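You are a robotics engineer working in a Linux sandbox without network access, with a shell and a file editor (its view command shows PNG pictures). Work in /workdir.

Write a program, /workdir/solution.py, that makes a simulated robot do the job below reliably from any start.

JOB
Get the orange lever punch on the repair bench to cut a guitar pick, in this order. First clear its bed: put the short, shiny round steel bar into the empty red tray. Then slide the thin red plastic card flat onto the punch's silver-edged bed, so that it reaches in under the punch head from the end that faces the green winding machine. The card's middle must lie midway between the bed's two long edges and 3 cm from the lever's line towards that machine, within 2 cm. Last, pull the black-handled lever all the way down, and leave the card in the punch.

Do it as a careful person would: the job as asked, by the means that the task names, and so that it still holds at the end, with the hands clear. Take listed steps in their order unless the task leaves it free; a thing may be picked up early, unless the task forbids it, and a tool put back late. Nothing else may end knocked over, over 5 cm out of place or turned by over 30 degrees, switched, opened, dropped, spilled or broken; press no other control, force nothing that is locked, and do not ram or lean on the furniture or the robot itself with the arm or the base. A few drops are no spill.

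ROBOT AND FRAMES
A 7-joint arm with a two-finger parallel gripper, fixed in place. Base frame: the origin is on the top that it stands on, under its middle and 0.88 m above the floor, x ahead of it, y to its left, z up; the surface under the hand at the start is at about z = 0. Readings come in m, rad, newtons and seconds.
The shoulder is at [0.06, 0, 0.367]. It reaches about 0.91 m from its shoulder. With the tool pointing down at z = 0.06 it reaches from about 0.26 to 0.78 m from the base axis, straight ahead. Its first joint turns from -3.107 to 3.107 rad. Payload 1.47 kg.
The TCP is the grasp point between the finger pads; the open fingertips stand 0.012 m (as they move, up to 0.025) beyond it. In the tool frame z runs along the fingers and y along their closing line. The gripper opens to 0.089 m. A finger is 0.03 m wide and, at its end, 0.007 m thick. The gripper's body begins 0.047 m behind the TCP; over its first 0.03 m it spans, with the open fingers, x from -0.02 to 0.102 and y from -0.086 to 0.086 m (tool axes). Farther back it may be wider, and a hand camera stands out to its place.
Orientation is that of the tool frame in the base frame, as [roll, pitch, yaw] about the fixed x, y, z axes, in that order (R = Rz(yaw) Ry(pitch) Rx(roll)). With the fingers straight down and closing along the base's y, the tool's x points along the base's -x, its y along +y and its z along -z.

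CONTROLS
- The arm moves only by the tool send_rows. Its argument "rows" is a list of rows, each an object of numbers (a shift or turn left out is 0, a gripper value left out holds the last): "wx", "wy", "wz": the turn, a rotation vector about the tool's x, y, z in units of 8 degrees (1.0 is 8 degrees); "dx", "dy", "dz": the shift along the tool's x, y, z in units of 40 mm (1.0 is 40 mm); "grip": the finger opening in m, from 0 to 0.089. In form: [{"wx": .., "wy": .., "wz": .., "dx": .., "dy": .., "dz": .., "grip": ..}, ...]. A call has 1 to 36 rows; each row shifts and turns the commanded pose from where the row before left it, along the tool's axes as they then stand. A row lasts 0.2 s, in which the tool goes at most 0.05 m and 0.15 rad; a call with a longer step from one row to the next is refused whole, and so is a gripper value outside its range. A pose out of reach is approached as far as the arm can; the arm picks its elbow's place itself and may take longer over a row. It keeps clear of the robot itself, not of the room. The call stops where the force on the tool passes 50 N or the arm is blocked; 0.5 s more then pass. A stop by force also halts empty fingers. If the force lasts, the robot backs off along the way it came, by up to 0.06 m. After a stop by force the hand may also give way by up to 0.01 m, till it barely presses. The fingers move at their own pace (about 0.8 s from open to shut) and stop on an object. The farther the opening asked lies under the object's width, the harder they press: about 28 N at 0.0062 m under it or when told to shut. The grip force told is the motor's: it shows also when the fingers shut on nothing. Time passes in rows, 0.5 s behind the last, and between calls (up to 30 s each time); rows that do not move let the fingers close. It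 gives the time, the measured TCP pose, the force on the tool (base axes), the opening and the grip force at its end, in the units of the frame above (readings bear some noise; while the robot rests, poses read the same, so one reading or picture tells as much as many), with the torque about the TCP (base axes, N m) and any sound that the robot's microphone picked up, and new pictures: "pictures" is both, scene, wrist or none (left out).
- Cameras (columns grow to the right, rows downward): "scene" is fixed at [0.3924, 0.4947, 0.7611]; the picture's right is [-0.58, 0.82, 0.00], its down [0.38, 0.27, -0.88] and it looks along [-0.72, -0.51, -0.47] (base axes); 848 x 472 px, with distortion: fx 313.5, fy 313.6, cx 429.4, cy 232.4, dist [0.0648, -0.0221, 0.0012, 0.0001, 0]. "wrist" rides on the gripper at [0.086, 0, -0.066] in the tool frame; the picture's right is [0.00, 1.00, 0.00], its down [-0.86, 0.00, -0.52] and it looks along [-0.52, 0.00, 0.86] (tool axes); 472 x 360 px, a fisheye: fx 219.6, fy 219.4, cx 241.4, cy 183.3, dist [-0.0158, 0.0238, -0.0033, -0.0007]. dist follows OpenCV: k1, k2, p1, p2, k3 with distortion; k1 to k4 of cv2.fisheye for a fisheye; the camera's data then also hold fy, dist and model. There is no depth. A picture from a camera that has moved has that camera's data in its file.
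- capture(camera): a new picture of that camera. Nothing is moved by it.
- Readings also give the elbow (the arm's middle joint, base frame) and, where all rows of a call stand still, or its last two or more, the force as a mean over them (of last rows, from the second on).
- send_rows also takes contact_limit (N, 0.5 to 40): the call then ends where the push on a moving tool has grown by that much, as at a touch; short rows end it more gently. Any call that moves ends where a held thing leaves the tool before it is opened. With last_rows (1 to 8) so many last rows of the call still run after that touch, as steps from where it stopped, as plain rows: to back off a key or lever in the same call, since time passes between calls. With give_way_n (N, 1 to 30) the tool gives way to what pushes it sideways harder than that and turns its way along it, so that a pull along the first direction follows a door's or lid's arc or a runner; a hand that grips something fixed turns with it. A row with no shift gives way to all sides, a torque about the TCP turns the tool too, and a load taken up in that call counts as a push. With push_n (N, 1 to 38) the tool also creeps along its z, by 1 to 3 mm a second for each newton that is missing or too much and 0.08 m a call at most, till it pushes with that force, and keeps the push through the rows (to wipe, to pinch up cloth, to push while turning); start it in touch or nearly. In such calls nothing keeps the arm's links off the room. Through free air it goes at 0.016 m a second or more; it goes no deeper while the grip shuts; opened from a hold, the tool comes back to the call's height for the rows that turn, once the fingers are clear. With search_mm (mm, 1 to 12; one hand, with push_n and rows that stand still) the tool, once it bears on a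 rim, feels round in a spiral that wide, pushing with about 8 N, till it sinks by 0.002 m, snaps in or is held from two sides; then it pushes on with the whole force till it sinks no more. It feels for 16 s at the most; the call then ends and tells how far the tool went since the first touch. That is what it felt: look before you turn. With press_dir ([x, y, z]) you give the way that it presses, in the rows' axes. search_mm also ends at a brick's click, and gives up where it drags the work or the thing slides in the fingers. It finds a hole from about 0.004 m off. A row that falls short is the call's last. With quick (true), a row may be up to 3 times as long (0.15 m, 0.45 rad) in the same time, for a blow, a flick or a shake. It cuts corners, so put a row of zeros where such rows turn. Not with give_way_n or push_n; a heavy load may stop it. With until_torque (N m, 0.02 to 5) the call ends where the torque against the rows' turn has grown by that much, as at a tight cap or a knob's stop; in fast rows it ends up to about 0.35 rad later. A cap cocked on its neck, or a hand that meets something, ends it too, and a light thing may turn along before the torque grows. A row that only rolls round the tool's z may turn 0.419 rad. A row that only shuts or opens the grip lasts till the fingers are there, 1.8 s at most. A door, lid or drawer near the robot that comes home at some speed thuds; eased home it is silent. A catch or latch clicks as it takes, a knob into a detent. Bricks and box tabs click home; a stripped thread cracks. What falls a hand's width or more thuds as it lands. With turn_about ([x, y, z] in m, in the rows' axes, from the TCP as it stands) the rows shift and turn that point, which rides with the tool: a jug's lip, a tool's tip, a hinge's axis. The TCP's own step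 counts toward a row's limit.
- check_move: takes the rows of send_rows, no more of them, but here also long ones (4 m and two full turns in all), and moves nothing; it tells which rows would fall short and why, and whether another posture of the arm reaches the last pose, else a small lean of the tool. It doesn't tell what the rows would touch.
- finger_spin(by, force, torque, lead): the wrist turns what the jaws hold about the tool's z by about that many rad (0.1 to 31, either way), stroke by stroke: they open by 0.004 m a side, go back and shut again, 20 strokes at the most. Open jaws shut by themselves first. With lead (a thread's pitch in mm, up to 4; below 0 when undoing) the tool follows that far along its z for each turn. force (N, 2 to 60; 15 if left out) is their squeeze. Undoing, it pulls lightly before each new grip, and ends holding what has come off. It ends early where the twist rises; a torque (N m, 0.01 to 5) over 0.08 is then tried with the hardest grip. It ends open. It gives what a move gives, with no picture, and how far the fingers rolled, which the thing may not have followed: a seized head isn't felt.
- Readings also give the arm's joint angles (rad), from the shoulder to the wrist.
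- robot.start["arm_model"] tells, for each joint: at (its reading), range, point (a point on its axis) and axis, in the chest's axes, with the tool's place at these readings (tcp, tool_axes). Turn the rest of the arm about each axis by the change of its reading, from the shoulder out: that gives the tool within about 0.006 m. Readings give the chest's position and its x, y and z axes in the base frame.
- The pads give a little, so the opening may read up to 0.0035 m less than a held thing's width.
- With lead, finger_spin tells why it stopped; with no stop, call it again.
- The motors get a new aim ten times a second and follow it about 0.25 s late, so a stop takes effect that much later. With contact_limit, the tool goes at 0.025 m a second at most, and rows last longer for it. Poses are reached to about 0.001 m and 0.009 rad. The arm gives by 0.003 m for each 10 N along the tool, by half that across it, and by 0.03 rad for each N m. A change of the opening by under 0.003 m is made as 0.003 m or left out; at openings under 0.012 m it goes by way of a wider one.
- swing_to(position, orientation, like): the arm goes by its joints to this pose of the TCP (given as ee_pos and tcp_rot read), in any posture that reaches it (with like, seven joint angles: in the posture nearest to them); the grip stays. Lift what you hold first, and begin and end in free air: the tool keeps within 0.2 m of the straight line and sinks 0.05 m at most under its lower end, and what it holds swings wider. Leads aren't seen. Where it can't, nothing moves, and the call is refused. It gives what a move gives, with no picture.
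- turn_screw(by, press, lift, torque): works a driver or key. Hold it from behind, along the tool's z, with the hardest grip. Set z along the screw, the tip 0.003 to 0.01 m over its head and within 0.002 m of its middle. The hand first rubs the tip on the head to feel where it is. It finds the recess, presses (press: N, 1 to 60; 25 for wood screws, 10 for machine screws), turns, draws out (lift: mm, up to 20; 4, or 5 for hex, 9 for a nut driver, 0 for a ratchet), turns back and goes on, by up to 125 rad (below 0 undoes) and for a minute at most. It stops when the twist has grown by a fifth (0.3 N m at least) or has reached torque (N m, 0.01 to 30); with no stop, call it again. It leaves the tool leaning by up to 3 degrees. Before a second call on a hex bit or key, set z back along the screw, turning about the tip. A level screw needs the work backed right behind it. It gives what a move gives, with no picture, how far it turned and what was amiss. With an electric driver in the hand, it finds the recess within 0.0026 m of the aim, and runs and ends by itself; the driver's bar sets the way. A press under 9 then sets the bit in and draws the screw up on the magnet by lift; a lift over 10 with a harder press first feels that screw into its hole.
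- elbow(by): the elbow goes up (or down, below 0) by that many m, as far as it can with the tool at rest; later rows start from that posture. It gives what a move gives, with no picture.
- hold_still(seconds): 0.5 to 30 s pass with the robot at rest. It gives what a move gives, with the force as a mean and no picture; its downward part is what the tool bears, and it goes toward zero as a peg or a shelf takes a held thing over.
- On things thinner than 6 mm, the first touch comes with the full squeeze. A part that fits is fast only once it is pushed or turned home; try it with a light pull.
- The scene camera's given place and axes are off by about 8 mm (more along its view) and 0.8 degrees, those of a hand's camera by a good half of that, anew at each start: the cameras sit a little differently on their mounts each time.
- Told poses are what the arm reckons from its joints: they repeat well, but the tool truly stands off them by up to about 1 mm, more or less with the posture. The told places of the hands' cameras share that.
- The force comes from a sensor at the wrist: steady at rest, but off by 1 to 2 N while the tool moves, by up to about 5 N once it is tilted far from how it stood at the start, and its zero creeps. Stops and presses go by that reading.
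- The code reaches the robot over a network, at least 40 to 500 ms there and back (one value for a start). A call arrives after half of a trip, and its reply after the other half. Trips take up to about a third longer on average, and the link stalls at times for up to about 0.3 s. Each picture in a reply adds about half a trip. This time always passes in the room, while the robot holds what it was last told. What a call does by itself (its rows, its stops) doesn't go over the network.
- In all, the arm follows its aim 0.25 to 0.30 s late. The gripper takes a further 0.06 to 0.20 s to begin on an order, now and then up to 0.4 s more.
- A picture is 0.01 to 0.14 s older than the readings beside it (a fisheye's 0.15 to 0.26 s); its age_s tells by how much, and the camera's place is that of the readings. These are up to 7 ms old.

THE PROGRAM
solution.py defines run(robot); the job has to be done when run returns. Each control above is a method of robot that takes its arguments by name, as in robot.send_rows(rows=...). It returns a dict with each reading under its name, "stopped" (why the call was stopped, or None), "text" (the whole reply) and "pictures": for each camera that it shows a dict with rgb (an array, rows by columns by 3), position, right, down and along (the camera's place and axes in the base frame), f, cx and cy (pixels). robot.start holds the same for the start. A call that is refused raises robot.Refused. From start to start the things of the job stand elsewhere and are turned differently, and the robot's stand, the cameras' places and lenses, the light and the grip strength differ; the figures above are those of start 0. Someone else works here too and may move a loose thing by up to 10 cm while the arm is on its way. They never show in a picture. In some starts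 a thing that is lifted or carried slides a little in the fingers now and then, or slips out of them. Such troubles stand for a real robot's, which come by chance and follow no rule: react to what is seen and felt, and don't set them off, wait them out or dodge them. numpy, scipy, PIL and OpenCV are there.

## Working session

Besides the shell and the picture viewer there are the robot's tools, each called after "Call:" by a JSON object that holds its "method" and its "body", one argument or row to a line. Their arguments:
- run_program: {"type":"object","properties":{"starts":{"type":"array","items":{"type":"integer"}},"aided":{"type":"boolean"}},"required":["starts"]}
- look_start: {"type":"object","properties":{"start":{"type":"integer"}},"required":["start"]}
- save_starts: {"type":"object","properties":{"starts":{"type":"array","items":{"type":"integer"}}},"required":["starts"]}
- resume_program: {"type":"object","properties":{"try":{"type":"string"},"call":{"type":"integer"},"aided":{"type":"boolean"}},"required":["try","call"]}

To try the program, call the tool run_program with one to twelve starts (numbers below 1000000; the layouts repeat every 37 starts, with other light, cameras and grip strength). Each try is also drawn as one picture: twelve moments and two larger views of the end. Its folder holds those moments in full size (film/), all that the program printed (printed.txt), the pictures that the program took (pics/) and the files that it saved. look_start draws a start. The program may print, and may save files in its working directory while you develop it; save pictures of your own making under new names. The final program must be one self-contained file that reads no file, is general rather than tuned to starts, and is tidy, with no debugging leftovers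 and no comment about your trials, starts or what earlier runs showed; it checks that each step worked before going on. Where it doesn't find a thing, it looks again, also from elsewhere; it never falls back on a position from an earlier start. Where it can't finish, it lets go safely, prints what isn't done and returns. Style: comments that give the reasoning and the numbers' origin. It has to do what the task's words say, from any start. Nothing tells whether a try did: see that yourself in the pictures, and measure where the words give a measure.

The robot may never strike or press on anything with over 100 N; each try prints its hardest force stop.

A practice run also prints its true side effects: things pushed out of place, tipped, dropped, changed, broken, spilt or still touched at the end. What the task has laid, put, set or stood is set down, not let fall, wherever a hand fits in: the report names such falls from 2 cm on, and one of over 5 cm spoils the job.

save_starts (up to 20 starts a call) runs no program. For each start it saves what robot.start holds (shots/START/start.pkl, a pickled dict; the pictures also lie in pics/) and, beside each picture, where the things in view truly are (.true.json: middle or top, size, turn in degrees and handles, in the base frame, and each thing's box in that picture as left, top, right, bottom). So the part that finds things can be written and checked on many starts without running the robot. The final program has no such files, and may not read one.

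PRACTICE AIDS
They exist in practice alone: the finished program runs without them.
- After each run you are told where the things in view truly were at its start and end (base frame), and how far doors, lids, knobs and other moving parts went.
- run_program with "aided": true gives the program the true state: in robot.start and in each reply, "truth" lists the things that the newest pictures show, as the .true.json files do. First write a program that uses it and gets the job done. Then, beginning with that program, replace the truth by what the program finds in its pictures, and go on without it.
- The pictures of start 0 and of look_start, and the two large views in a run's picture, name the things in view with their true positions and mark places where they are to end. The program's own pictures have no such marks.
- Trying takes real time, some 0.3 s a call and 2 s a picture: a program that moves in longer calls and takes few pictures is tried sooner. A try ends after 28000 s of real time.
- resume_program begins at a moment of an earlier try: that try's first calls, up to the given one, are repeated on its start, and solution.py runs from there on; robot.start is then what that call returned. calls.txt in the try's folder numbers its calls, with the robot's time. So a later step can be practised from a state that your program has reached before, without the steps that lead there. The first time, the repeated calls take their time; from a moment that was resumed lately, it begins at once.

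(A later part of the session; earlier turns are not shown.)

```bash
cd /workdir && cat src/d_motion.py
```

```text
# ---------------------------------------------------------------- moving

def between(poses, count):
    """Poses (tcp, axes, ...) joined by straight moves, count to a move: arrays of TCPs and of axes."""
    tcps, axes = [poses[0][0]], [poses[0][1]]
    for (here, here_axes, *_), (there, there_axes, *_) in zip(poses, poses[1:]):
        spin = Rotation.from_matrix(here_axes.T @ there_axes).as_rotvec()
        for share in np.arange(1, count + 1) / count:
            tcps.append(here + share * (there - here))
            axes.append(here_axes @ Rotation.from_rotvec(share * spin).as_matrix())
    return np.array(tcps), np.array(axes)


class Hand:
    """Moves the arm: short straight moves by rows, long ones by checked paths of the joints."""

    def __init__(self, robot):
        self.robot, self.now = robot, robot.start
        self.arm, self.room = Arm(robot.start), None
        self.aim = self.tcp, self.axes   # the commanded pose, from which rows start
        self.opening = self.gap
        self.load = np.zeros((0, 4))     # balls of the held thing, in the tool frame
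        self.margin = 0.04               # kept from things on long moves, until the room is well measured
        self.random = np.random.default_rng(0)
        # Elbow-up seeds keep the arm in one family of postures through the job.
        self.seeds = self.random.uniform([-1.0, -0.2, -1.2, 1.6, -1.2, 0.9, -2.8], [1.0, 1.1, 1.2, 2.5, 1.2, 1.8, 2.8],
                                         (40, 7))

    tcp = property(lambda self: np.array(self.now["ee_pos"]))
    axes = property(lambda self: Rotation.from_euler("xyz", self.now["tcp_rot"]).as_matrix())
    joints = property(lambda self: np.array(self.now["joint angles"]))
    force = property(lambda self: np.array(self.now["ft_force"]))
    gap = property(lambda self: self.now["finger_gap"])

    @property
    def holding(self):
        """Shut fingers read 0 when empty and 1.2 mm on the card."""
        return self.opening == 0 and self.gap > 0.0005

    def take(self, reply, touch=False):
        """Note a move's reply. Returns whether it ended at a touch; any other stop is trouble."""
        self.now = reply
        LOG(self, 'move')
        if reply["stopped"]:
            self.aim = self.tcp, self.axes
            if not (touch and "as much as was asked" in reply["stopped"]):
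                raise Trouble(reply["stopped"])
        return bool(reply["stopped"])

    def follow(self, poses, speed=0.12, **options):
        """Go through poses (tcp, axes[, opening]) at that speed in m/s. Returns whether it ended at a touch."""
        rows, (here, axes) = [], self.aim
        for target, target_axes, *opening in poses:
            spin = Rotation.from_matrix(axes.T @ target_axes).as_rotvec()
            # A row lasts 0.2 s; a radian of turn counts as 0.3 m, the length of the hand.
            count = int(max(np.linalg.norm(target - here), 0.3 * np.linalg.norm(spin)) / (0.2 * speed)) + 1
            self.opening = opening[0] if opening else self.opening
            for _ in range(count):
                shift = axes.T @ (target - here) / count
                values = [*(shift / 0.04), *(spin / count / np.radians(8)), self.opening]
                rows.append(dict(zip(("dx", "dy", "dz", "wx", "wy", "wz", "grip"), map(float, values))))
                axes = axes @ Rotation.from_rotvec(spin / count).as_matrix()
            here = target
        self.aim = here, axes
        for first in range(0, len(rows), 36):
            if self.take(self.robot.send_rows(rows=rows[first:first + 36], **options), "contact_limit" in options):
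                return True
        if "push_n" in options:
            self.aim = self.tcp, self.axes
        return False

    def shift(self, by, speed=0.12, **options):
        return self.follow([(self.aim[0] + by, self.aim[1])], speed, **options)

    def grip(self, opening):
        if opening != self.opening or opening == 0:
            self.opening = opening
            self.take(self.robot.send_rows(rows=[{"grip": float(opening)}]))

    def balls(self, opening=None):
        return np.vstack([hand_balls(self.gap if opening is None else opening), self.load])

    def leeway(self, poses, balls, skip=()):
        """The least gap between the room and these balls of the tool on straight moves through the poses."""
        gaps = self.room.gaps(carried(balls, *between(poses, 4)))
        gaps["crank"] = gaps["crank"] - 0.008   # it turns at the lightest touch
        return min(gap.min() for name, gap in gaps.items() if name not in skip and name != "odds and ends")

    def gaps(self, q, hand=True):
        """The gap to each obstacle (rows) in each posture (columns)."""
        balls = self.arm.balls(q)
        if hand:
            balls = np.concatenate([balls, carried(self.balls(), *self.arm.forward(q)[:2])], 1)
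        return np.array(list(self.room.gaps(balls).values()))

    def posture(self, poses):
        """The posture for the first pose from which the others follow best, and its cost (inf if none)."""
        target, q = poses[0][0] - self.arm.points[0], self.seeds.copy()
        q[:, 0] += np.arctan2(target[1], target[0]) - 0.5 * q[:, 2]
        q[0] = self.joints
        first, cost = None, np.zeros(len(q))
        for target, axes, *_ in poses:
            q, reached = self.arm.solve(target, axes, q)
            first = q if first is None else first
            gap, room = self.gaps(q, hand=False).min(0), self.arm.joint_room(q)
            strain = 60 * np.maximum(0, 0.05 - gap) + 8 * np.maximum(0, 0.45 - room) + 0.4 * q[:, 2] ** 2 + 0.15 * q[:, 4] ** 2
            cost = np.maximum(cost, np.where(reached & (gap > 0.01) & (room > 0.12), strain, np.inf))
        cost = cost + 0.15 * np.linalg.norm(first - self.joints, axis=1)
        return first[np.argmin(cost)], cost.min()

    def choose(self, options, plan):
        """The cheapest plan (cost, poses, ...) for the options (cost, ...), or None. plan(...) gives None or
        a plan, to whose cost the option's and the posture's are added. Options are tried while they can win."""
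        best, tried = None, 0
        for cost, *option in sorted(options, key=lambda option: option[0]):
            least = best[0] if best else np.inf
            if cost > least or tried >= (25 if best else 80):
                break
            more, *result = plan(*option) or (np.inf,)
            if cost + more < least:
                cost, tried = cost + more + self.posture(result[0])[1], tried + 1
                if cost < least:
                    best = (cost, *result)
                    chosen = option # LOG
        if best: LOG(self, 'choose', plan.__qualname__[4:12], best[0], *chosen)
        return best

    def route(self, goal):
        """Corners of a path of the joints to the goal that keeps clear of the room."""
        start, margin = self.joints, self.margin
        ends = self.gaps(np.array([start, goal])) - 0.002

        def line(a, b, step):
            return np.linspace(a, b, int(np.abs(b - a).max() / step) + 2)

        def advance(a, b):
            """b, or the last posture on the way to it that keeps the margin from everything;
            near the ends little more is asked than they have themselves."""
            q = line(a, b, 0.03)
            wanted = np.minimum(ends[:, :1] + 0.04 * np.abs(q - start)[:, :6].max(1),
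                                ends[:, 1:] + 0.04 * np.abs(q - goal)[:, :6].max(1))
            clear = (self.gaps(q) >= np.minimum(margin, wanted)).all(0)
            return b if clear.all() else q[max(0, np.argmin(clear) - 2)]

        def grow(tree, target):
            """A tree is a list of paths from its root; the nearest is led on towards the target."""
            path = tree[np.argmin(np.linalg.norm(np.array([path[-1] for path in tree]) - target, axis=1))]
            tree.append(path + [advance(path[-1], target)])
            return tree[-1]

        def shortened(path):
            stops, corners = [q for a, b in zip(path, path[1:]) for q in line(a, b, 0.2)[1:]], path[:1]
            while stops:
                far = next((n for n in range(len(stops) - 1, 0, -1) if advance(corners[-1], stops[n]) is stops[n]), 0)
                corners, stops = corners + [stops[far]], stops[far + 1:]
            return corners

        if advance(start, goal) is goal:
            return [goal]
        # Two trees grow from the ends towards postures that hold the hand above or beside the direct
        # way, turned much as on it. Low and near ones come first, and a smaller margin last.
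        trees = [[start]], [[goal]]
        for effort in np.linspace(0, 1, 12):
            margin = self.margin - 0.024 * max(0, effort - 0.5)
            targets = start + np.clip(self.random.uniform(-0.3, 1.3, (120, 1)), 0, 1) * (goal - start)
            tcp, axes, _, _ = self.arm.forward(targets)
            tcp += self.random.normal(0, 0.06 + 0.06 * effort, tcp.shape)
            tcp[:, 2] += self.random.uniform(0, 0.06 + 0.3 * effort, 120) - 0.03
            axes = Rotation.from_rotvec(self.random.normal(0, 0.1 + 0.25 * effort, tcp.shape)).as_matrix() @ axes
            targets, _ = self.arm.solve(tcp, axes, targets, rounds=8)
            for number, target in enumerate(targets[self.arm.joint_room(targets) > 0.1]):
                one = grow(trees[number % 2], target)
                other = grow(trees[1 - number % 2], one[-1])
                if other[-1] is one[-1]:
                    LOG(self, 'route', effort, number)
                    path = one + other[-2::-1] if number % 2 else other + one[-2::-1]   # from the goal back
                    return shortened(shortened(path)[::-1])[1:]
        raise Trouble("no clear way for the arm")

    def travel(self, poses):
        """Go to the first pose, in a posture that suits the poses after it."""
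        goal, cost = self.posture(poses)
        if not np.isfinite(cost):
            raise Trouble("a pose is out of reach")
        for corner in self.route(goal):
            # Short swings, so that the arm's own path is the one that was checked.
            for q in np.linspace(self.joints, corner, int(np.abs(corner - self.joints)[:6].max() / 0.7) + 2)[1:]:
                tcps, axes, _, _ = self.arm.forward(np.linspace(self.joints, q, 7)[1:])
                try:
                    reply = self.robot.swing_to(position=tcps[-1].tolist(), like=q.tolist(),
                                                orientation=Rotation.from_matrix(axes[-1]).as_euler("xyz").tolist())
                except self.robot.Refused:   # rows take the tool the same way, and pick the elbow's place themselves
                    LOG(self, 'refused', q)
                    self.follow(list(zip(tcps, axes)))
                else:
                    self.aim = tcps[-1], axes[-1]
                    self.take(reply)
```

```bash
cd /workdir && cat src/b_see.py
```

```text
# ---------------------------------------------------------------- seeing

class View:
    """A picture with its camera. mount corrects the camera's place (shift and turn in its own
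    axes), cast its colours; hidden are balls (x, y, z, radius) that block the view."""

    def __init__(self, picture, mount=np.zeros(6), cast=np.zeros(3), hidden=np.zeros((0, 4))):
        self.picture, self.hidden = picture, hidden
        self.centre, self.axes = self.pose(mount)
        # Ratios of the colours do not change with brightness; adding 8 calms the grain in the dark.
        self.colour = np.log(cv2.GaussianBlur(np.float32(picture["rgb"]), (0, 0), 0.7) + 8) - np.float32(cast)
        red, green, blue = np.moveaxis(self.colour, 2, 0)
        self.warmth = red - blue                            # steel 0.1, wood 0.7, orange and red 1.3
        self.redness = red - green - np.abs(green - blue)   # green -0.6, wood -0.1, orange 0, red 0.9

    def pose(self, mount):
        axes = np.array([self.picture[name] for name in ("right", "down", "along")])
        return self.picture["position"] + mount[:3] @ axes, Rotation.from_rotvec(mount[3:]).as_matrix() @ axes

    def sample(self, image, points):
        """The image's values at a 2-D array of points; NaN where the camera cannot see them."""
        camera, k = self.picture, self.picture["dist"]
        rays = unit(points - self.centre)
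        x, y, z = np.moveaxis(rays @ self.axes.T, -1, 0)
        angle = np.arccos(np.clip(z, -1, 1))
        if camera["model"] == "fisheye":
            scale = angle * np.polyval([k[3], k[2], k[1], k[0], 1], angle ** 2) / (np.hypot(x, y) + 1e-9)
            x, y = x * scale, y * scale
        else:
            x, y = x / np.maximum(z, 0.1), y / np.maximum(z, 0.1)
            r2 = x * x + y * y
            scale = np.polyval([k[4], k[1], k[0], 1], r2)
            x, y = (x * scale + 2 * k[2] * x * y + k[3] * (r2 + 2 * x * x),
                    y * scale + 2 * k[3] * x * y + k[2] * (r2 + 2 * y * y))
        values = cv2.remap(np.float32(image), np.float32(camera["f"] * x + camera["cx"]),
                           np.float32(camera["fy"] * y + camera["cy"]), cv2.INTER_LINEAR, borderValue=np.nan)
        unseen = angle > 1.04   # the fisheye's image circle; the other lens model folds back beyond it
        for ball in self.hidden:
            way = ball[:3] - self.centre
            if way @ way > (1.5 * ball[3]) ** 2:
                unseen |= rays @ way > np.sqrt(way @ way - ball[3] ** 2)
        values[unseen] = np.nan
        return values


def grid(place, xs, ys, height):
    x, y = np.meshgrid(xs, ys)
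    return place.to_base(np.stack([x, y, np.full_like(x, height)], -1))


def search(chart, points, boxes, yaws):
    """Slide and turn a pattern over a chart (values at a grid of points along the base's axes, NaN
    for unseen). The pattern is boxes (sign, box); each scores its mean less that of a frame round it.
    Returns the best Place and its score."""
    step, chart = points[0, 1, 0] - points[0, 0, 0], np.nan_to_num(chart)
    size = int(1.6 * max(np.hypot(np.abs(box[:2]).max(), np.abs(box[2:4]).max()) for _, box in boxes) / step) + 1
    offsets = step * np.arange(-size, size + 1)
    best = None, -np.inf
    for yaw in yaws:
        local, kernel = grid(Place(0, 0, -yaw), offsets, offsets, 0)[..., :2], 0
        for sign, (x0, x1, y0, y1, *_) in boxes:
            out = (np.abs(2 * local - [x0 + x1, y0 + y1]) / [x1 - x0, y1 - y0]).max(-1)
            inside, frame = out < 1, (out >= 1) & (out < 1.6)
            kernel = kernel + sign * (inside / inside.sum() - frame / frame.sum())
        score = cv2.filter2D(chart, -1, np.float32(kernel), borderType=cv2.BORDER_CONSTANT)
        at = np.unravel_index(np.argmax(score), score.shape)
        if score[at] > best[1]:
            best = Place(*points[at][:2], yaw), score[at]
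    return best


def outline(box, place, eye):
    """Points and outward normals round a box's outline from the eye: the lower edge of the sides
    that face it, the upper edge of the others."""
    points, normals, eye = [], [], place.to_local(eye)
    for axis in (0, 1):
        for end, normal in zip(box[2 * axis:2 * axis + 2], (-np.eye(3)[axis], np.eye(3)[axis])):
            for along in np.arange(box[2 - 2 * axis] + 0.004, box[3 - 2 * axis] - 0.003, 0.003):
                point = np.array([along, along, box[5]])
                point[axis] = end
                point[2] = box[4] if (eye - point) @ normal > 0 else box[5]
                points.append(point)
                normals.append(normal)
    return np.array(points), np.array(normals)


def fit(start, marks, reach, mount, calibrate=False):
    """Fit a Place to edges in pictures, and if asked the camera's mount too. marks are (view, image,
    box, line): the image falls outwards across the box's outline, or with line dips on it.
    Returns the Place, the mount, and the share of the outlines on which the marks were found."""
    numbers = np.r_[start.origin[:2], start.yaw, mount]
    free, floor = 9 if calibrate else 3, start.origin[2]
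    # Unseen edges leave things as they were told; the mount is told to about 4 mm and 0.5 degrees.
    told, doubt = np.r_[numbers[:3], np.zeros(6)], np.r_[reach, reach, 0.2, np.repeat([0.004, 0.009], 3)]
    for span in (reach, reach / 2, 0.003):
        # Along each normal, in steps of 0.5 mm: a step is taken over 3 mm, a line against 4 mm each side.
        place, found, offsets = Place(*numbers[:3], floor), [], np.arange(-span - 0.004, span + 0.0041, 0.0005)
        for view, image, box, line in marks:
            view.centre, view.axes = view.pose(numbers[3:])
            points, normals = outline(box, place, view.centre)
            across = view.sample(image, place.to_base(points[:, None] + offsets[:, None] * normals[:, None]))
            strength = np.nan_to_num((across[:, :-16] + across[:, 16:]) / 2 - across[:, 8:-8] if line
                                     else across[:, 5:-11] - across[:, 11:-5])
            seen = strength.max(1) > 0.1
            spots = place.to_base(points + offsets[8 + strength.argmax(1), None] * normals)
            found.append((view, (spots[seen] - view.centre) @ view.axes.T, points[seen], normals[seen], len(seen)))

        def misses(guess):
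            guess, result = np.r_[guess, numbers[free:]], []
            for view, rays, points, normals, _ in found:
                centre, axes = view.pose(guess[3:])
                rays = rays @ axes
                spots = centre + rays * ((floor + points[:, 2] - centre[2]) / rays[:, 2])[:, None]
                result.append(((Place(*guess[:3]).to_local(spots) - points) * normals).sum(1))
            return np.concatenate(result + [0.0005 * (guess - told) / doubt])

        numbers[:free] = least_squares(misses, numbers[:free], loss="cauchy", f_scale=span / 5, x_scale=0.01).x
    share = (np.abs(misses(numbers[:free])[:-9]) < 0.0015).sum() / sum(entry[-1] for entry in found)
    return Place(*numbers[:3], floor), numbers[3:], share


def soft(values, low, high):
    """-0.5 at low, 0.5 at high: no evidence is 0, and a perfect match scores 1."""
    return np.clip((values - low) / (high - low), 0, 1) - 0.5


def find_punch(views):
    """Roughly where the punch stands, and how surely: an orange oblong with the winder's green one beside it."""
    points = grid(Place(0, 0, 0), np.arange(-0.5, 1.1, 0.008), np.arange(-1.0, 1.0, 0.008), 0.02)
    chart = 0
    for view in views:
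        warmth, redness = view.sample(view.warmth, points), view.sample(view.redness, points)
        warmth -= np.nanpercentile(warmth, 70)   # most of what is seen is wood, and the rest colder
        chart += np.nan_to_num(np.clip(warmth, 0, 0.4) * (redness < 0.4) - np.clip(-0.2 - redness, 0, 0.3))
    return search(chart, points, [(1, FOOT), (-1, WINDER)], np.radians(np.arange(0, 360, 3)))


class Eyes:
    """Takes pictures with the hand's camera and finds the loose things in them."""

    def __init__(self, hand):
        self.hand, self.mount, self.cast = hand, np.zeros(6), np.zeros(3)

    def view(self, wide=False):
        """A picture from where the hand is; with wide, empty fingers first open out of its way."""
        hand = self.hand
        if not hand.holding:
            hand.grip(max(hand.opening, wide * 0.08))
        picture = hand.robot.capture(camera="wrist")["pictures"]["wrist"]
        hidden = np.vstack([carried(hand.balls(), hand.tcp, hand.axes), hand.room.lever_balls()])
        return View(picture, self.mount, self.cast, hidden + [0, 0, 0, 0.002])

    def balance(self, view):
        """Take the colour cast from the bench in front of the punch, which is to read (150, 112, 72)."""
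        points = grid(self.hand.room.punch, np.arange(-0.2, 0.3, 0.01), np.arange(0.11, 0.45, 0.01), 0)
        wood = np.nanmedian(view.sample(view.colour, points).reshape(-1, 3), 0)
        self.cast = self.cast + wood - np.log(np.array([150.0, 112.0, 72.0]) + 8)

    def locate(self, view, image, box, floor, near, reach, least, blank=None):
        """A box lying on that floor within reach of a point: (how good the match is, Place or None)."""
        steps = np.arange(-reach, reach, 0.002 if reach < 0.2 else 0.003)
        points = grid(Place(*near[:2], 0), steps, steps, floor + (box[4] + box[5]) / 2)
        chart = view.sample(image, points)
        if blank:
            chart[inset(blank.to_local(points), TRAY) > -0.008] = np.nan
        place, score = search(chart, points, [(1, box)], np.radians(np.arange(0, 180, 6)))
        place.origin[2] = floor
        place, _, share = fit(place, [(view, image, box, False)], 0.008, self.mount)
        LOG(self.hand, 'see', place, box, score, share)
        return (score + 0.3 * share, place) if score > least else (0, None)

    def tray(self, view, near, reach):
        return self.locate(view, soft(view.redness, 0.1, 0.5), TRAY, 0.0, near, reach, 0.55)[1]

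    def card(self, view, near, reach):
        """The card's size in the picture tells whether it lies on the bench, the tin or the bed."""
        found = [self.locate(view, soft(view.redness, 0.1, 0.5), CARD, floor, near, reach, 0.55, self.hand.room.tray)
                 for floor in (0.0, TIN[5], BLOCK[5])]
        return max(found, key=lambda match: match[0])[1]

    def bar(self, view, near, reach):
        """Steel is colder than what it lies on, wood or paint, and not green or blue. The bar's flanks
        mirror its surroundings, so it shows as a strip near its top."""
        room, strip = self.hand.room, (-0.034, 0.034, -0.01, 0.01, 0.015, 0.015)
        around = np.maximum(cv2.medianBlur(np.uint8(np.clip(view.warmth, 0, 2) * 100), 61) / 100, 0.7)
        steel = np.where(view.redness > -0.4, soft(1 - view.warmth / around, 0.25, 0.75), -0.5)
        found = [self.locate(view, steel, strip, floor, near, reach, 0.55) for floor in (TRAY_WALL, BLOCK[5])]
        found = [(score, bar) for score, bar in found if bar and abs(room.floor(bar.origin) - bar.origin[2]) < 0.015]
        bar = max(found, key=lambda match: match[0], default=(0, None))[1]
        if bar:
            bar.origin[2] = room.floor(bar.origin)
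        return bar

    def tray_unmoved(self, view):
        """Whether what shows of the tray's outline is red 6 mm inside and not 6 mm outside."""
        tray = self.hand.room.tray
        points, normals = outline(TRAY, tray, view.centre)
        inner, outer = view.sample(soft(view.redness, 0.1, 0.5),
                                   tray.to_base([points - 0.006 * normals, points + 0.006 * normals]))
        steps = (inner - outer)[np.isfinite(inner - outer)]
        LOG(self.hand, 'unmoved', len(steps), np.mean(steps > 0.4))
        return len(steps) > 30 and np.mean(steps > 0.4) > 0.7
```

```bash
cd /workdir && cat src/e_job.py
```

```text
# ---------------------------------------------------------------- the job

CAMERA = np.array([0.086, 0.0, -0.066])   # in the tool frame
FLOORS = ("bench", "foot", "bed", "winder foot")
# 30 mm from the lever's line is asked for; the silver edge lets the card's middle come to 29 mm.
CARD_GOAL = np.array([0.026, 0.0, BLOCK[5]])
# A grip on the bar: the tool's place and axes in the bar's frame, the gap, and the bar as balls in the tool's.
Hold = namedtuple("Hold", "tcp axes width balls")


def lip_pose(lip, ahead, slope, gap):
    """One finger above the other, pointing ahead and down by slope degrees, the lower pad's front edge at lip."""
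    axes = tool_axes(ahead * np.cos(np.radians(slope)) - UP * np.sin(np.radians(slope)), UP)
    return lip + axes[:, 1] * gap / 2 - axes[:, 2] * finger_reach(gap), axes, gap


class Job:
    def __init__(self, robot):
        self.robot, self.hand = robot, Hand(robot)
        self.eyes = Eyes(self.hand)
        self.bar = self.card = None   # where each was last known to be
        self.hold = None

    room = property(lambda self: self.hand.room)
    punch = property(lambda self: self.hand.room.punch)

    # ---- looking

    def look_from(self, tcp, camera_side, lean=0.0):
        """A picture from a place in the punch's frame, the fingers down."""
        axes = tool_axes(-UP, np.cross(-UP, camera_side)) @ turn([0, 1, 0], lean)
        self.hand.travel([(self.punch.to_base(tcp), self.punch.axes @ axes)])
        return self.eyes.view(wide=True)

    def overview(self):
        return self.look_from([0.07, 0.20, 0.28], [0, 1, 0], lean=0.25)

    def bed_view(self, end=1):
        """From the bed's end the lever does not hide it."""
        return self.look_from([0.09 * end, 0.02, 0.20], [end, 0, 0])

    def look_at(self, point, whim=0.0):
        """A picture from above a point, past whatever stands near it; whim makes for another side."""
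        hand = self.hand

        def plan(yaw, back, height):
            side = heading(self.punch.yaw + yaw)
            poses = [(point + back * side + height * UP, tool_axes(-UP, np.cross(-UP, side)))]
            sight = np.linspace([*CAMERA, 0], [-back, 0, height, 0.045], 10)[:-1]
            if hand.leeway(poses, hand.balls(0.08)) > 0.02:
                return 30 * max(0, -hand.leeway(poses, sight, FLOORS + ("tray", "tin"))), poses

        options = [(3 * (back + height) + whim * hand.random.random(), yaw, back, height) for yaw, back, height
                   in product(np.radians(np.arange(0, 360, 45)), (0.0, 0.05, 0.09, 0.14), (0.16, 0.22))]
        hand.travel((hand.choose(options, plan) or fail("no room to look"))[1])
        return self.eyes.view(wide=True)

    def seek(self, locate, near, name):
        """Find a thing: where it was, again from another side, then all over the bench."""
        around = [self.punch.to_base([x, y, 0]) for x, y in
                  ((0.08, 0), (-0.08, 0), (0.08, 0.2), (-0.13, 0.2), (0.15, 0.38), (0.3, 0.2), (-0.22, 0))]
        spots = [near, near] + sorted(around, key=lambda spot: np.linalg.norm(spot - near))
        for tries, spot in enumerate(spots):
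            found = locate(self.look_at(spot, whim=0.6 * (tries == 1)), spot, 0.16)
            if found and np.linalg.norm((found.origin - spot)[:2]) > 0.05:   # measured best from above
                found = locate(self.look_at(found.origin), found.origin, 0.08)
            if found:
                return found
        raise Trouble(f"the {name} is nowhere to be seen")

    def survey(self):
        """Find the punch, and from three sides of it how the hand's camera truly sits."""
        hand, eyes = self.hand, self.eyes
        views = [View(self.robot.start["pictures"][name]) for name in ("scene", "wrist")]
        punch, score = find_punch(views)
        for angle in (0.0, 1.3, 2.6, 3.9):
            if score > 0.45:   # one good picture gives about 0.5
                break
            # Near the arm's own base and high up the hand is clear of anything on the bench.
            tcp = 0.33 * unit(hand.tcp * [1, 1, 0]) + 0.53 * UP
            hand.follow([(hand.tcp + 0.03 * UP, hand.axes), (tcp, hand.axes),
                         (tcp, hand.axes @ turn(UP, -1.3 * np.sign(self.robot.start["joint angles"][6]) * bool(angle)))])
            views = [View(self.robot.capture(camera=name)["pictures"][name]) for name in ("scene", "wrist")]
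            punch, score = find_punch(views)
        if score <= 0.45:
            raise Trouble("the punch is nowhere to be seen")
        hand.room = Room(punch)
        hand.grip(0.04)
        front = self.overview()
        self.room.punch = fit(punch, [(view, view.warmth, FOOT, False) for view in (views[1], front)], 0.03,
                              eyes.mount)[0]
        views = [front, self.bed_view(-1), self.bed_view(1)]
        marks = [(view, view.warmth, box, box is RIM) for view in views for box in (FOOT, RIM)]
        self.room.punch, mount, share = fit(self.punch, marks, 0.012, eyes.mount, calibrate=True)
        LOG(hand, 'punch', self.punch.origin, np.degrees(self.punch.yaw), score, share, mount)
        if share < 0.35:   # about half of the outlines show in these pictures
            raise Trouble("the punch's outline does not fit")
        eyes.mount, hand.margin = mount, 0.025
        eyes.balance(front)
        front, middle = View(front.picture, eyes.mount, eyes.cast, front.hidden), self.punch.to_base([0.05, 0.27, 0])
        self.room.tray = eyes.tray(front, middle, 0.33) or self.seek(eyes.tray, middle, "tray")
        self.note_card(eyes.card(front, middle, 0.33) or self.seek(eyes.card, middle, "card"))
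        self.bar = Place(*self.punch.to_base(CARD_GOAL)[:2], 0, BLOCK[5])

    def note_card(self, card):
        """The tin is hidden under the card: it is taken to be under its middle when first seen there."""
        if card.origin[2] == TIN[5]:
            if not self.room.tin or np.linalg.norm(card.origin - self.room.tin.origin) > 0.04:
                self.room.tin = Place(*card.origin[:2], card.yaw)
        self.card = card

    # ---- the bar

    def bar_grasp(self):
        """The best grip on the bar, across it or end to end, leaning as the lever demands. Where the
        hand cannot be square to the bar it is twisted against it, and the pads turn the bar as they shut."""
        hand, bar = self.hand, self.bar
        local, on_bed = self.punch.to_local(bar.origin), bar.origin[2] == BLOCK[5]
        spare = BAR[5] / 2 - (0.0045 if on_bed else 0.002)   # the fingers pass over the 3 mm silver edge

        def plan(endwise, twist, offset, roll, pitch, side):
            held = turn(UP, bar.yaw + twist)
            closing, pads = (held[:, 0], held[:, 1]) if endwise else (held[:, 1], held[:, 0])
            width = 2 * BAR[1 if endwise else 3]
            opening = 0.087 if endwise else width / np.cos(twist) + 0.03 * np.tan(abs(twist)) + 0.016
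            lean = turn(pads, roll) @ turn(closing, pitch)
            axes = tool_axes(lean @ -UP, side * lean @ closing)
            (x_rise, y_rise, z_rise), z = axes[2], axes[:, 2]
            # A leaning pad holds with its lower corner, as deep as the floor lets it.
            corner = np.clip(0.018 * x_rise, -0.009, 0.009)
            depth = (spare - (0.015 - abs(corner)) * abs(x_rise) - (width / 2 + 0.009) * abs(y_rise)) / -z_rise
            spot = bar.to_base([offset, 0, BAR[5] / 2])
            tcp, middle = spot + corner * axes[:, 0] + (depth - finger_reach(width)) * z, spot - offset * held[:, 0]
            load = np.array([(*(middle + x * held[:, 0] - tcp) @ axes, 0.012) for x in np.linspace(-0.025, 0.025, 5)])
            hold = Hold((tcp - middle) @ held, held.T @ axes, width, load)
            end = np.sign(local[0] - 0.03 * z @ self.punch.axes[:, 0])   # out from under the lever, the way it leans
            away = on_bed * end * max(0.0, 0.06 - end * local[0]) * self.punch.axes[:, 0]
            poses = [(tcp + move, axes) for move in (-0.06 * z, 0, 0.008 * UP, 0.008 * UP + away, 0.03 * UP + away)]
            leeway = hand.leeway(poses[:2], hand_balls(opening), FLOORS)
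            if leeway > 0.003:
                leeway = min(leeway, hand.leeway(poses[1:2], hand_balls(opening)) + 0.008,
                             hand.leeway(poses[2:], np.vstack([hand_balls(width), load]), FLOORS + ("tray",)))
                if leeway > 0.003:
                    return 80 * (max(0, spare - depth) + max(0, 0.010 - leeway)), poses, opening, hold

        grips = [(False, *grip) for grip in product(np.radians([0, -15, 15, -30, 30, -45, 45]),
                                                    (0, -0.01, 0.01, -0.02, 0.02), (0, -0.12, 0.12))]
        grips += [(True, twist, 0, 0) for twist in np.radians([0, -6, 6, -12, 12])]
        options = [(0.3 * endwise + (2.0 if endwise else 0.5) * abs(twist) + 20 * abs(offset) + 2 * abs(roll)
                    + 0.4 * abs(pitch), endwise, twist, offset, roll, pitch, side)
                   for (endwise, twist, offset, roll), pitch, side
                   in product(grips, np.radians([0, -12, 12, -22, 22, -32, 32, -44, 44, -56, 56]), (-1, 1))]
        return hand.choose(options, plan)

    def pick_bar(self):
        hand = self.hand
        for _ in range(4):
            _, poses, opening, hold = self.bar_grasp() or fail("no room to grip the bar")
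            hand.grip(opening)
            hand.travel(poses)
            planned, seen = self.bar, self.eyes.bar(self.eyes.view(), self.bar.origin, 0.12)
            if seen is None or seen.near(planned, 0.008, 0.15):   # none: the fingers hide it
                break
            self.bar = self.seek(self.eyes.bar, seen.origin, "bar")
        else:
            raise Trouble("the bar does not stay put")
        if hand.follow(poses[1:2], 0.025, contact_limit=4):
            if np.linalg.norm(hand.tcp - poses[1][0]) > 0.004:
                raise Trouble("the fingers met something on the way to the bar")
            hand.shift(0.001 * UP)
        hand.follow([(*hand.aim, gap) for gap in np.arange(opening, hold.width, -0.007)])   # slowly, for the bar to turn
        hand.grip(0)
        if abs(hand.gap - hold.width) > 0.005:
            hand.grip(opening)
            raise Trouble("the fingers missed the bar")
        hand.load, self.hold = hold.balls, hold
        hand.follow(poses[2:], 0.06)

    def bar_rest(self, hold):
        """The best way to set the held bar down in the tray, which may lie under the handle:
        its cost, and the poses above and in the tray."""
        hand, tray = self.hand, self.room.tray
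        balls = np.vstack([hand_balls(hold.width + 0.010), hold.balls])

        def plan(yaw, roll, x, y, slant):
            bar_axes = turn(UP, tray.yaw + yaw) @ turn([1, 0, 0], roll)
            tcp, axes = tray.to_base([x, y, TRAY_WALL + BAR[5] / 2]) + bar_axes @ hold.tcp, bar_axes @ hold.axes
            # A rolled finger may come to the floor before the bar does, and leave it a few mm to fall.
            fall = max(0, TRAY_WALL - 0.002 - (carried(balls, tcp, axes) @ [0, 0, 1, -1]).min())
            tcp += fall * UP
            poses = [(tcp + 0.045 * (UP - slant * axes[:, 2] * [1, 1, 0]), axes), (tcp, axes)]
            if fall < 0.01 and (leeway := hand.leeway(poses, balls, ("bench",))) > 0.004:
                return 0.5 * (1 + axes[2, 2]) + 60 * fall + 80 * max(0, 0.014 - leeway), poses

        options = [(0.5 * abs(roll) + 4 * np.hypot(x, y) + 0.1 * slant, yaw, roll, x, y, slant)
                   for yaw, roll, x, y, slant in product(np.radians(np.arange(0, 360, 15)), np.arange(-4, 5) * 0.2,
                                                         (0, -0.018, 0.018), (0, -0.018, 0.018), (0, 1))]
        return hand.choose(options, plan)

    def put_bar(self):
        hand, room = self.hand, self.room
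        for _ in range(4):
            _, poses = self.bar_rest(self.hold) or fail("no room to set the bar into the tray")
            hand.travel(poses)
            if self.eyes.tray_unmoved(self.eyes.view()):
                break
            room.tray = self.seek(self.eyes.tray, room.tray.origin, "tray")
        else:
            raise Trouble("the tray does not stay put")
        floor, axes = poses[1]
        hand.follow([(floor - 0.004 * UP, axes)], 0.025, contact_limit=2.5)
        if hand.tcp[2] > floor[2] + 0.022:
            raise Trouble("the bar met something above the tray")
        if hand.tcp[2] > floor[2] + 0.006:   # it has tipped in the fingers: pressing on levels it
            hand.follow([(floor, axes)], 0.015, contact_limit=10)
        self.bar = Place(*room.tray.origin[:2], 0, TRAY_WALL)
        hand.grip(hand.gap + 0.010)
        hand.load = hand.load[:0]
        hand.follow(poses[:1])

    def bar_in_tray(self):
        self.bar = self.seek(self.eyes.bar, self.bar.origin, "bar")
        if self.bar.origin[2] != TRAY_WALL:
            return False
        return inset(self.room.tray.to_local(self.bar.to_base(corners(BAR))), TRAY).min() > -0.002

    def clear_bed(self):
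        if not self.hand.holding:
            if self.bar_in_tray():
                return
            self.pick_bar()
        self.put_bar()
        if not self.bar_in_tray():
            raise Trouble("the bar is not in the tray")

    # ---- the card

    def drag(self, poses):
        """From the first pose down until the fingers touch, then through the others' places with 2.5 N on them."""
        hand = self.hand
        hand.follow([(poses[0][0] + 0.008 * UP, poses[0][1])], 0.06)
        if not hand.shift(-0.016 * UP, 0.015, contact_limit=2):
            raise Trouble("the fingers found no card to touch")
        rise = (hand.tcp[2] - poses[0][0][2]) * UP
        hand.follow([hand.aim, hand.aim] + [(tcp + rise, axes) for tcp, axes, *_ in poses[1:]], 0.015,
                    push_n=2.5, press_dir=(hand.axes.T @ -UP).tolist())
        hand.shift(0.012 * UP, 0.06)

    def card_lip(self, back, height, slope, gap=0.022):
        """A pose at the card's end that is turned from the robot, measured from its middle and the bench."""
        ahead = self.card.axes[:, 0] * np.sign(self.card.axes[:, 0] @ self.punch.axes[:, 1])
        return lip_pose(self.card.origin * [1, 1, 0] - back * ahead + height * UP, ahead, slope, gap)

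    def face_card(self):
        """Bring the hand over the card's end and measure the card from there."""
        hand = self.hand
        hand.grip(0.022)
        for _ in range(4):
            planned = self.card
            hand.travel([self.card_lip(0.03, 0.08, 42), self.card_lip(0.06, 0.01, 33)])
            seen = self.eyes.card(self.eyes.view(), planned.origin, 0.15)
            self.note_card(seen or self.seek(self.eyes.card, planned.origin, "card"))
            if seen and seen.near(planned, 0.015, 0.2):
                return
            hand.grip(0.022)
        raise Trouble("the card does not stay put")

    def pick_card(self):
        """Take the card by its faces. It overhangs its tin by 10 mm only, so it is first slid out."""
        hand, lip = self.hand, self.card_lip
        for _ in range(4):
            if self.card.origin[2] != TIN[5]:
                raise Trouble("the card is not on its tin")
            self.face_card()
            # With its middle 22 mm off the tin's, the card still rests safely and overhangs by 32 mm.
            ahead = unit(lip(0, 0, 0)[1][:, 2])
            miss = (self.room.tin.origin - 0.022 * ahead - self.card.origin) * [1, 1, 0]
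            if abs(miss @ ahead) < 0.005:
                break
            # The lower finger's outer edge lies 5 mm under its lip; it presses over the tin.
            tcp, axes, _ = lip(-0.016, TIN[5] + 0.006, 42)
            self.drag([(tcp, axes), (tcp + miss, axes)])
            self.card = Place(*(self.card.origin + miss)[:2], self.card.yaw, TIN[5])
        else:
            raise Trouble("the card does not slide")
        # The lower finger's knuckle comes to the bench when its lip is at 7.5 mm.
        hand.follow([lip(0.06, 0.05, 33), lip(0.055, 0.016, 33)], 0.08)
        if hand.follow([lip(0.055, 0.0095, 33), lip(0.023, 0.0095, 33)], 0.025, contact_limit=6):
            raise Trouble("the finger met something on its way under the card")
        # The hand rises and levels while it shuts, so that the card is lifted and not pinched down on the tin.
        rise, level = lip(0.021, 0.020, 27)[:2], lip(0.019, 0.030, 19)[:2]
        hand.follow([(*rise, 0), (*level, 0), (*level, 0)], 0.1)
        hand.grip(0)
        if not 0.0005 < hand.gap < 0.004:
            hand.grip(0.022)
            raise Trouble("the fingers missed the card")
        hand.load = np.array([(x, 0, z, 0.012) for x in (-0.018, 0.018) for z in (0.03, 0.055, 0.08)])
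        hand.follow([lip(0.02, 0.06, 19, 0), lip(0.02, 0.12, 42, 0)], 0.06)

    def lay_card(self):
        """Set the card's front edge on the bed, slide it in, and lower its back on the lower finger."""
        hand, length, gap = self.hand, 2 * CARD[1], 0.014

        def lip(x, height, slope, gap):
            return lip_pose(self.punch.to_base([x, 0, height]), -self.punch.axes[:, 0], slope, gap)

        # The winder's crank lets the hand come no flatter than this.
        hand.travel([lip(0.08, 0.13, 50, 0), lip(0.07, 0.05, 58, gap)])
        hand.follow([lip(0.06, 0.10, 50, 0)], 0.06)
        hand.follow([lip(0.06, 0.07, 50, 0)], 0.012, contact_limit=1.5)
        height = (hand.tcp + hand.axes[:, 2] * finger_reach(0))[2]
        depth = length - (height - BLOCK[5]) / np.sin(np.radians(50))   # of the card between the pads
        front = CARD_GOAL[0] - length / 2 + 0.008   # it slides on by about this as its back comes down
        LOG(hand, 'depth', depth)

        def under(tilt, slope, gap):
            tilt, down = np.radians([tilt, slope])
            return lip(front + length * np.cos(tilt) - depth * np.cos(down),
                       max(0.049, BLOCK[5] + length * np.sin(tilt) - depth * np.sin(down)), slope, gap)

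        hand.follow([under(50, 50, 0)], 0.03)
        hand.grip(gap)
        hand.load = hand.load[:0]
        self.card = Place(*self.punch.to_base(CARD_GOAL)[:2], self.punch.yaw, BLOCK[5])
        hand.follow([under(40, 53, gap), under(30, 56, gap), under(16, 58, gap), lip(0.085, 0.049, 62, gap)], 0.035)
        hand.follow([lip(0.09, 0.11, 65, gap)])

    def card_miss(self):
        """Look at the bed: the card's place against its goal, as a shift in the punch's frame and a turn."""
        near = self.punch.to_base(CARD_GOAL)
        self.card = self.eyes.card(self.bed_view(), near, 0.12) or self.seek(self.eyes.card, near, "card")
        return self.punch.to_local(self.card.origin) - CARD_GOAL, wrap(self.card.yaw - self.punch.yaw, np.pi)

    def load_card(self):
        if not self.hand.holding:
            self.pick_card()
        self.lay_card()
        LOG(self.hand, 'miss', *self.card_miss())

    # ---- the lever

    def pull_lever(self):
        """Bear down on the handle with the shut fingertips across it: its spring is too strong for a grip's friction."""
        hand, punch = self.hand, self.punch
        y0, z0, y1, z1, radius = LEVER["handle"]
        along, down = unit([0, y1 - y0, z1 - z0]), unit([0, z1 - z0, y0 - y1])
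        seat = np.array([0, y0 + y1, z0 + z1]) / 2 + 0.005 * along - (radius + finger_reach(0)) * down

        def pose(angle, side, above=0.0):
            swing = turn([-1, 0, 0], angle)
            return (punch.to_base(PIVOT + swing @ (seat - above * down - PIVOT)),
                    punch.axes @ swing @ tool_axes(down, side * along))

        def plan(side):
            return 0, [pose(0, side, 0.03), pose(STROKE / 2, side), pose(STROKE, side)], side

        def reached():
            (_, y, z), (_, rest_y, rest_z) = punch.to_local(hand.tcp) - PIVOT, seat - PIVOT
            return np.arctan2(rest_z, rest_y) - np.arctan2(z, y)

        _, poses, side = hand.choose([(0, -1), (0, 1)], plan) or fail("no room to work the lever")
        hand.grip(0)
        hand.travel(poses)
        unloaded, angles = hand.force, []
        hand.follow([pose(angle, side) for angle in np.linspace(0, STROKE - 0.05, 8)], 0.04)
        # The arm gives under the load, so it goes on in steps of 2 mm (7 N against a stop) until the
        # lever has not followed two of them, or the push nears the robot's limit of 50 N.
        for angle in STROKE - 0.05 + 0.008 * np.arange(1, 20):
            hand.follow([pose(angle, side)], 0.02)
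            angles.append(reached())
            push = np.linalg.norm(hand.force - unloaded)
            LOG(hand, 'lever', np.degrees(angle), np.degrees(reached()), push)
            if push > 41 or (len(angles) > 2 and angles[-1] - angles[-3] < 0.005):
                break
        hand.follow([pose(angle, side) for angle in np.linspace(STROKE, 0, 7)] + [pose(0, side, 0.04)], 0.06)
        if angles[-1] < STROKE - 0.05 or push < 8:   # the head meets the card a little short of the lever's own stop
            raise Trouble("the lever did not go all the way down")

    # ---- troubles

    def back_off(self):
        """After a trouble: out of whatever the fingers are in, the way that leaves most room."""
        hand = self.hand
        if len(hand.load):
            hand.grip(0)
        if not hand.holding:
            if len(hand.load):   # it has fallen, somewhere under the hand
                fallen = Place(*hand.tcp[:2], 0)
                self.bar, self.card = (fallen, self.card) if self.hold else (self.bar, fallen)
            hand.load, self.hold = hand.load[:0], None
        if hand.room:
            ways = [0.04 * unit(up * UP - back * hand.axes[:, 2]) for up, back in ((1, 0), (1, 1), (0, 1))]
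            hand.shift(max(ways, key=lambda way: hand.leeway([(hand.tcp + way / 2, hand.axes),
                                                              (hand.tcp + way, hand.axes)], hand.balls())), 0.06)


def run(robot):
    job = Job(robot)
    steps = [(job.survey, "finding the punch and the tray"), (job.clear_bed, "putting the bar into the tray"),
             (job.load_card, "sliding the card into the punch"), (job.pull_lever, "pulling the lever")]
    for number, (step, name) in enumerate(steps):
        for _ in range(5):
            try:
                step()
                break
            except (Trouble, robot.Refused) as trouble:
                print(f"{name}: {trouble}"[:150])
                LOG(job.hand, 'TROUBLE', str(trouble)[:100])
                job.back_off()
        else:
            print("Not done:", "; ".join(name for _, name in steps[number:]))
            return
    job.overview()
    print("Done.")
```

```bash
cd /workdir && cat ed.py lg.sh par.sh && cat fake.py && cat pt.py && ls . runs
```

```text
class F:
    def __init__(s,p): s.p=p
    def __enter__(s): s.s=open(s.p).read(); return s
    def __exit__(s,t,*a):
        if t is None: open(s.p,'w').write(s.s)
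    def sub(s,a,b):
        assert s.s.count(a)>=1,a
        s.s=s.s.replace(a,b)
    def cut(s,a,b,new):
        i=s.s.index(a); j=s.s.index(b,i) if b else len(s.s); s.s=s.s[:i]+new+s.s[j:]
#!/bin/sh
# lg.sh run [from to] : compact log; free swings left out
awk -v a=${2:-0} -v b=${3:-9999} '{t=substr($0,2,6)+0} t>=a && t<=b' runs/$1/log.txt | sed -E 's/ q \[[^]]*\]//; s/ +/ /g; s/\[ /[/g; s/ \]/]/g' | cut -c1-${W:-170}
#!/bin/sh
export OMP_NUM_THREADS=1 OPENBLAS_NUM_THREADS=1
python $1 $(seq 0 18) > v/o1.txt 2>&1 & python $1 $(seq 19 36) > v/o2.txt 2>&1; wait; cat v/o1.txt v/o2.txt
"""Kinematic stand-in: runs the whole plan with true places, no physics."""
exec(open('solution.py').read())
from env import st,pframe,truth
import time
class Fake:
    class Refused(Exception): pass
    def __init__(s,i):
        s.start=st(i); s.arm=Arm(s.start); s.q=np.array(s.start['joint angles']); s.width=0; s.gap=0.088; s.swings=0; s.high=0; s.short=0; s.least=(1,'')
        t,a,_,_=s.arm.forward(s.q); s.p,s.R=t[0],a[0]
    def reply(s,stopped=None):
        return {'ee_pos':s.p,'tcp_rot':Rotation.from_matrix(s.R).as_euler('xyz'),'joint angles':s.q,'ft_force':[0,0,0],'finger_gap':max(s.gap,s.width),'stopped':stopped,'clock':0,'text':''}
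    def swing_to(s,position,orientation,like):
        s.q=np.array(like); s.p=np.array(position); s.R=Rotation.from_euler('xyz',orientation).as_matrix(); s.swings+=1
        if s.width>0.01: s.high=max(s.high,s.p[2])
        return s.reply()
    def send_rows(s,rows,**k):
        for r in rows:
            s.p=s.p+s.R@np.array([r.get(n,0) for n in ('dx','dy','dz')])*0.04
            s.R=s.R@Rotation.from_rotvec(np.array([r.get(n,0) for n in ('wx','wy','wz')])*np.radians(8)).as_matrix(); s.gap=r['grip']
            q,ok=s.arm.solve(s.p,s.R,s.q); s.q=q[0]; s.short+=not ok[0]
            g=s.job.room.gaps(s.arm.balls(q)); n=min(g,key=lambda n:g[n].min()); s.least=min(s.least,(round(float(g[n].min()),3),n))
        return s.reply()
def go(i,verbose=False):
    r=Fake(i); job=r.job=Job(r); hand=job.hand; o,Rp=pframe(i); P=Place(o[0],o[1],np.arctan2(Rp[1,0],Rp[0,0])); hand.room=Room(P); T=truth(i); out=[]
    def at(n,z): return Place(*T[n]['centre'][:2],np.radians(T[n]['yaw']),z)
    e=job.eyes; e.view=lambda wide=False:(hand.grip(0.08) if wide and not hand.holding else None)
    e.bar=lambda *a:job.bar; e.card=lambda *a:job.card; e.tray_unmoved=lambda v:True
    grasp=job.bar_grasp
    def g2():
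        res=grasp(); job.w=res[3].width if res else 0; return res
    job.bar_grasp=g2; grip=hand.grip
    def grip2(o):
        r.width=job.w if o==0 else 0; grip(o)
    hand.grip=grip2; job.w=0
    job.drag=lambda poses:hand.follow(poses+[(poses[-1][0]+0.012*UP,poses[-1][1])])
    def survey():
        hand.grip(0.04); job.overview(); job.bed_view(-1); job.bed_view(1); hand.margin=0.025
        job.room.tray=at('reject tray',0); job.note_card(at('celluloid blank',0.021)); job.bar=at('steel tone bar',0.04)
    def card(): job.w=0.0011; job.pick_card()
    def lever():
        job.w=0
        try: job.pull_lever()
        except Trouble as t:
            if 'all the way' not in str(t): raise
    for name,f in (('S',survey),('look',job.bar_in_tray),('pick',job.pick_bar),('put',job.put_bar),('chk',job.bar_in_tray),('card',card),('lay',job.lay_card),('see',job.bed_view),('lever',lever),('see',job.bed_view),('end',job.overview)):
        n=r.swings; t=time.time()
        try: f()
        except Trouble as t: out.append(f'{name}: !!! {t}'); break
        out.append(f'{name}{r.swings-n}' if r.swings-n>4 and name not in ('S','card') else '')
    return ' '.join(filter(None,out))+f' high {r.high:.2f}'+(f' short {r.short} {r.least}' if r.short or r.least[0]<0.025 else '')
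if __name__=='__main__':
    def LOG(h,w,*a):
        if w=='route' and a[0]>0.2: print(f'({a[0]:.1f})',end='')
        if w=='choose' and a[0].startswith('bar'): C[a[0]]=' '.join(f'{float(x):.2g}' for x in a[1:])
    C={}
    for i in map(int,sys.argv[1:]):
        t=time.time(); print(i,go(i),C['bar_rest'],f'{time.time()-t:.0f}s',flush=True)
exec(open('solution.py').read())
from env import st,pframe,truth,loadpic
import glob
class H: pass
def setup(run):
    i=int(run.split('start')[1]); o,Rp=pframe(i); P=Place(o[0],o[1],np.arctan2(Rp[1,0],Rp[0,0]))
    h=H(); h.room=Room(P); t=truth(i)['reject tray']; h.room.tray=Place(*t['centre'][:2],np.radians(t['yaw']))
    e=Eyes(h); fs=sorted(glob.glob(f'runs/{run}/pics/*wrist.png'))[1:]
    vs=[mkview(e,f) for f in fs[:3]]
    h.room.punch,e.mount,share=fit(P,[(v,v.warmth,b,b is RIM) for v in vs for b in (FOOT,RIM)],0.012,e.mount,calibrate=True)
    e.balance(vs[0]); e.share=share
    return e,fs
def mkview(e,f,gap=0.08):
    c=loadpic(f)
    for k in ('position','right','down','along'): c[k]=np.array(c[k])
    A=np.array([[0,1,0],[-.857,0,-.515],[-.515,0,.857]]); R=np.array([c['right'],c['down'],c['along']]).T@A
    tcp=c['position']-R@CAMERA
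    hid=np.vstack([carried(hand_balls(gap),tcp,R),e.hand.room.lever_balls()])+[0,0,0,.002]
    return View(c,e.mount,e.cast,hid)
seen=[]
def LOG(hand,what,*a):
    if what=='see': seen.append(f"{np.round(hand.room.punch.to_local(a[0].origin),3)} {np.degrees(wrap(a[0].yaw-hand.room.punch.yaw,np.pi)):.0f} s{a[2]:.2f}/{a[3]:.2f}".replace('  ',' '))
.:
c1.py
c2.py
c3.py
crop.py
ed.py
env.py
f2.py
f3.py
fake.py
k1.py
k2.py
k3.py
k4.py
k5.py
k6.py
k7.py
kin.py
lg.sh
lib0.py
log.txt
m1.py
m2.py
m3.py
mk.sh
p1.py
p2.py
p3.py
p4.py
p5.py
par.sh
pics
pt.py
runs
sheet.py
shots
solution.py
src
start0
tab.py
v

runs:
002_start1
004_start4
005_start4
006_start4
007_start4
007_start5
008_start5
009_start4
010_start0
010_start1
010_start10
010_start11
010_start12
010_start2
010_start20
010_start21
010_start29
010_start3
010_start35
010_start5
011_start3
011_start8
012_start1
012_start21
012_start35
012_start4
```

```bash
cd /workdir && ls runs/012* && ./lg.sh runs/012_start1 2>/dev/null | tail -n 75
```

```text
runs/012_start1:
calls.txt
film
film.png
log.txt
pics
printed.txt
solution.py

runs/012_start21:
calls.txt
film
film.png
log.txt
pics
printed.txt
solution.py

runs/012_start35:
calls.txt
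film
film.png
log.txt
pics
printed.txt
solution.py

runs/012_start4:
calls.txt
film
film.png
log.txt
pics
printed.txt
solution.py
```

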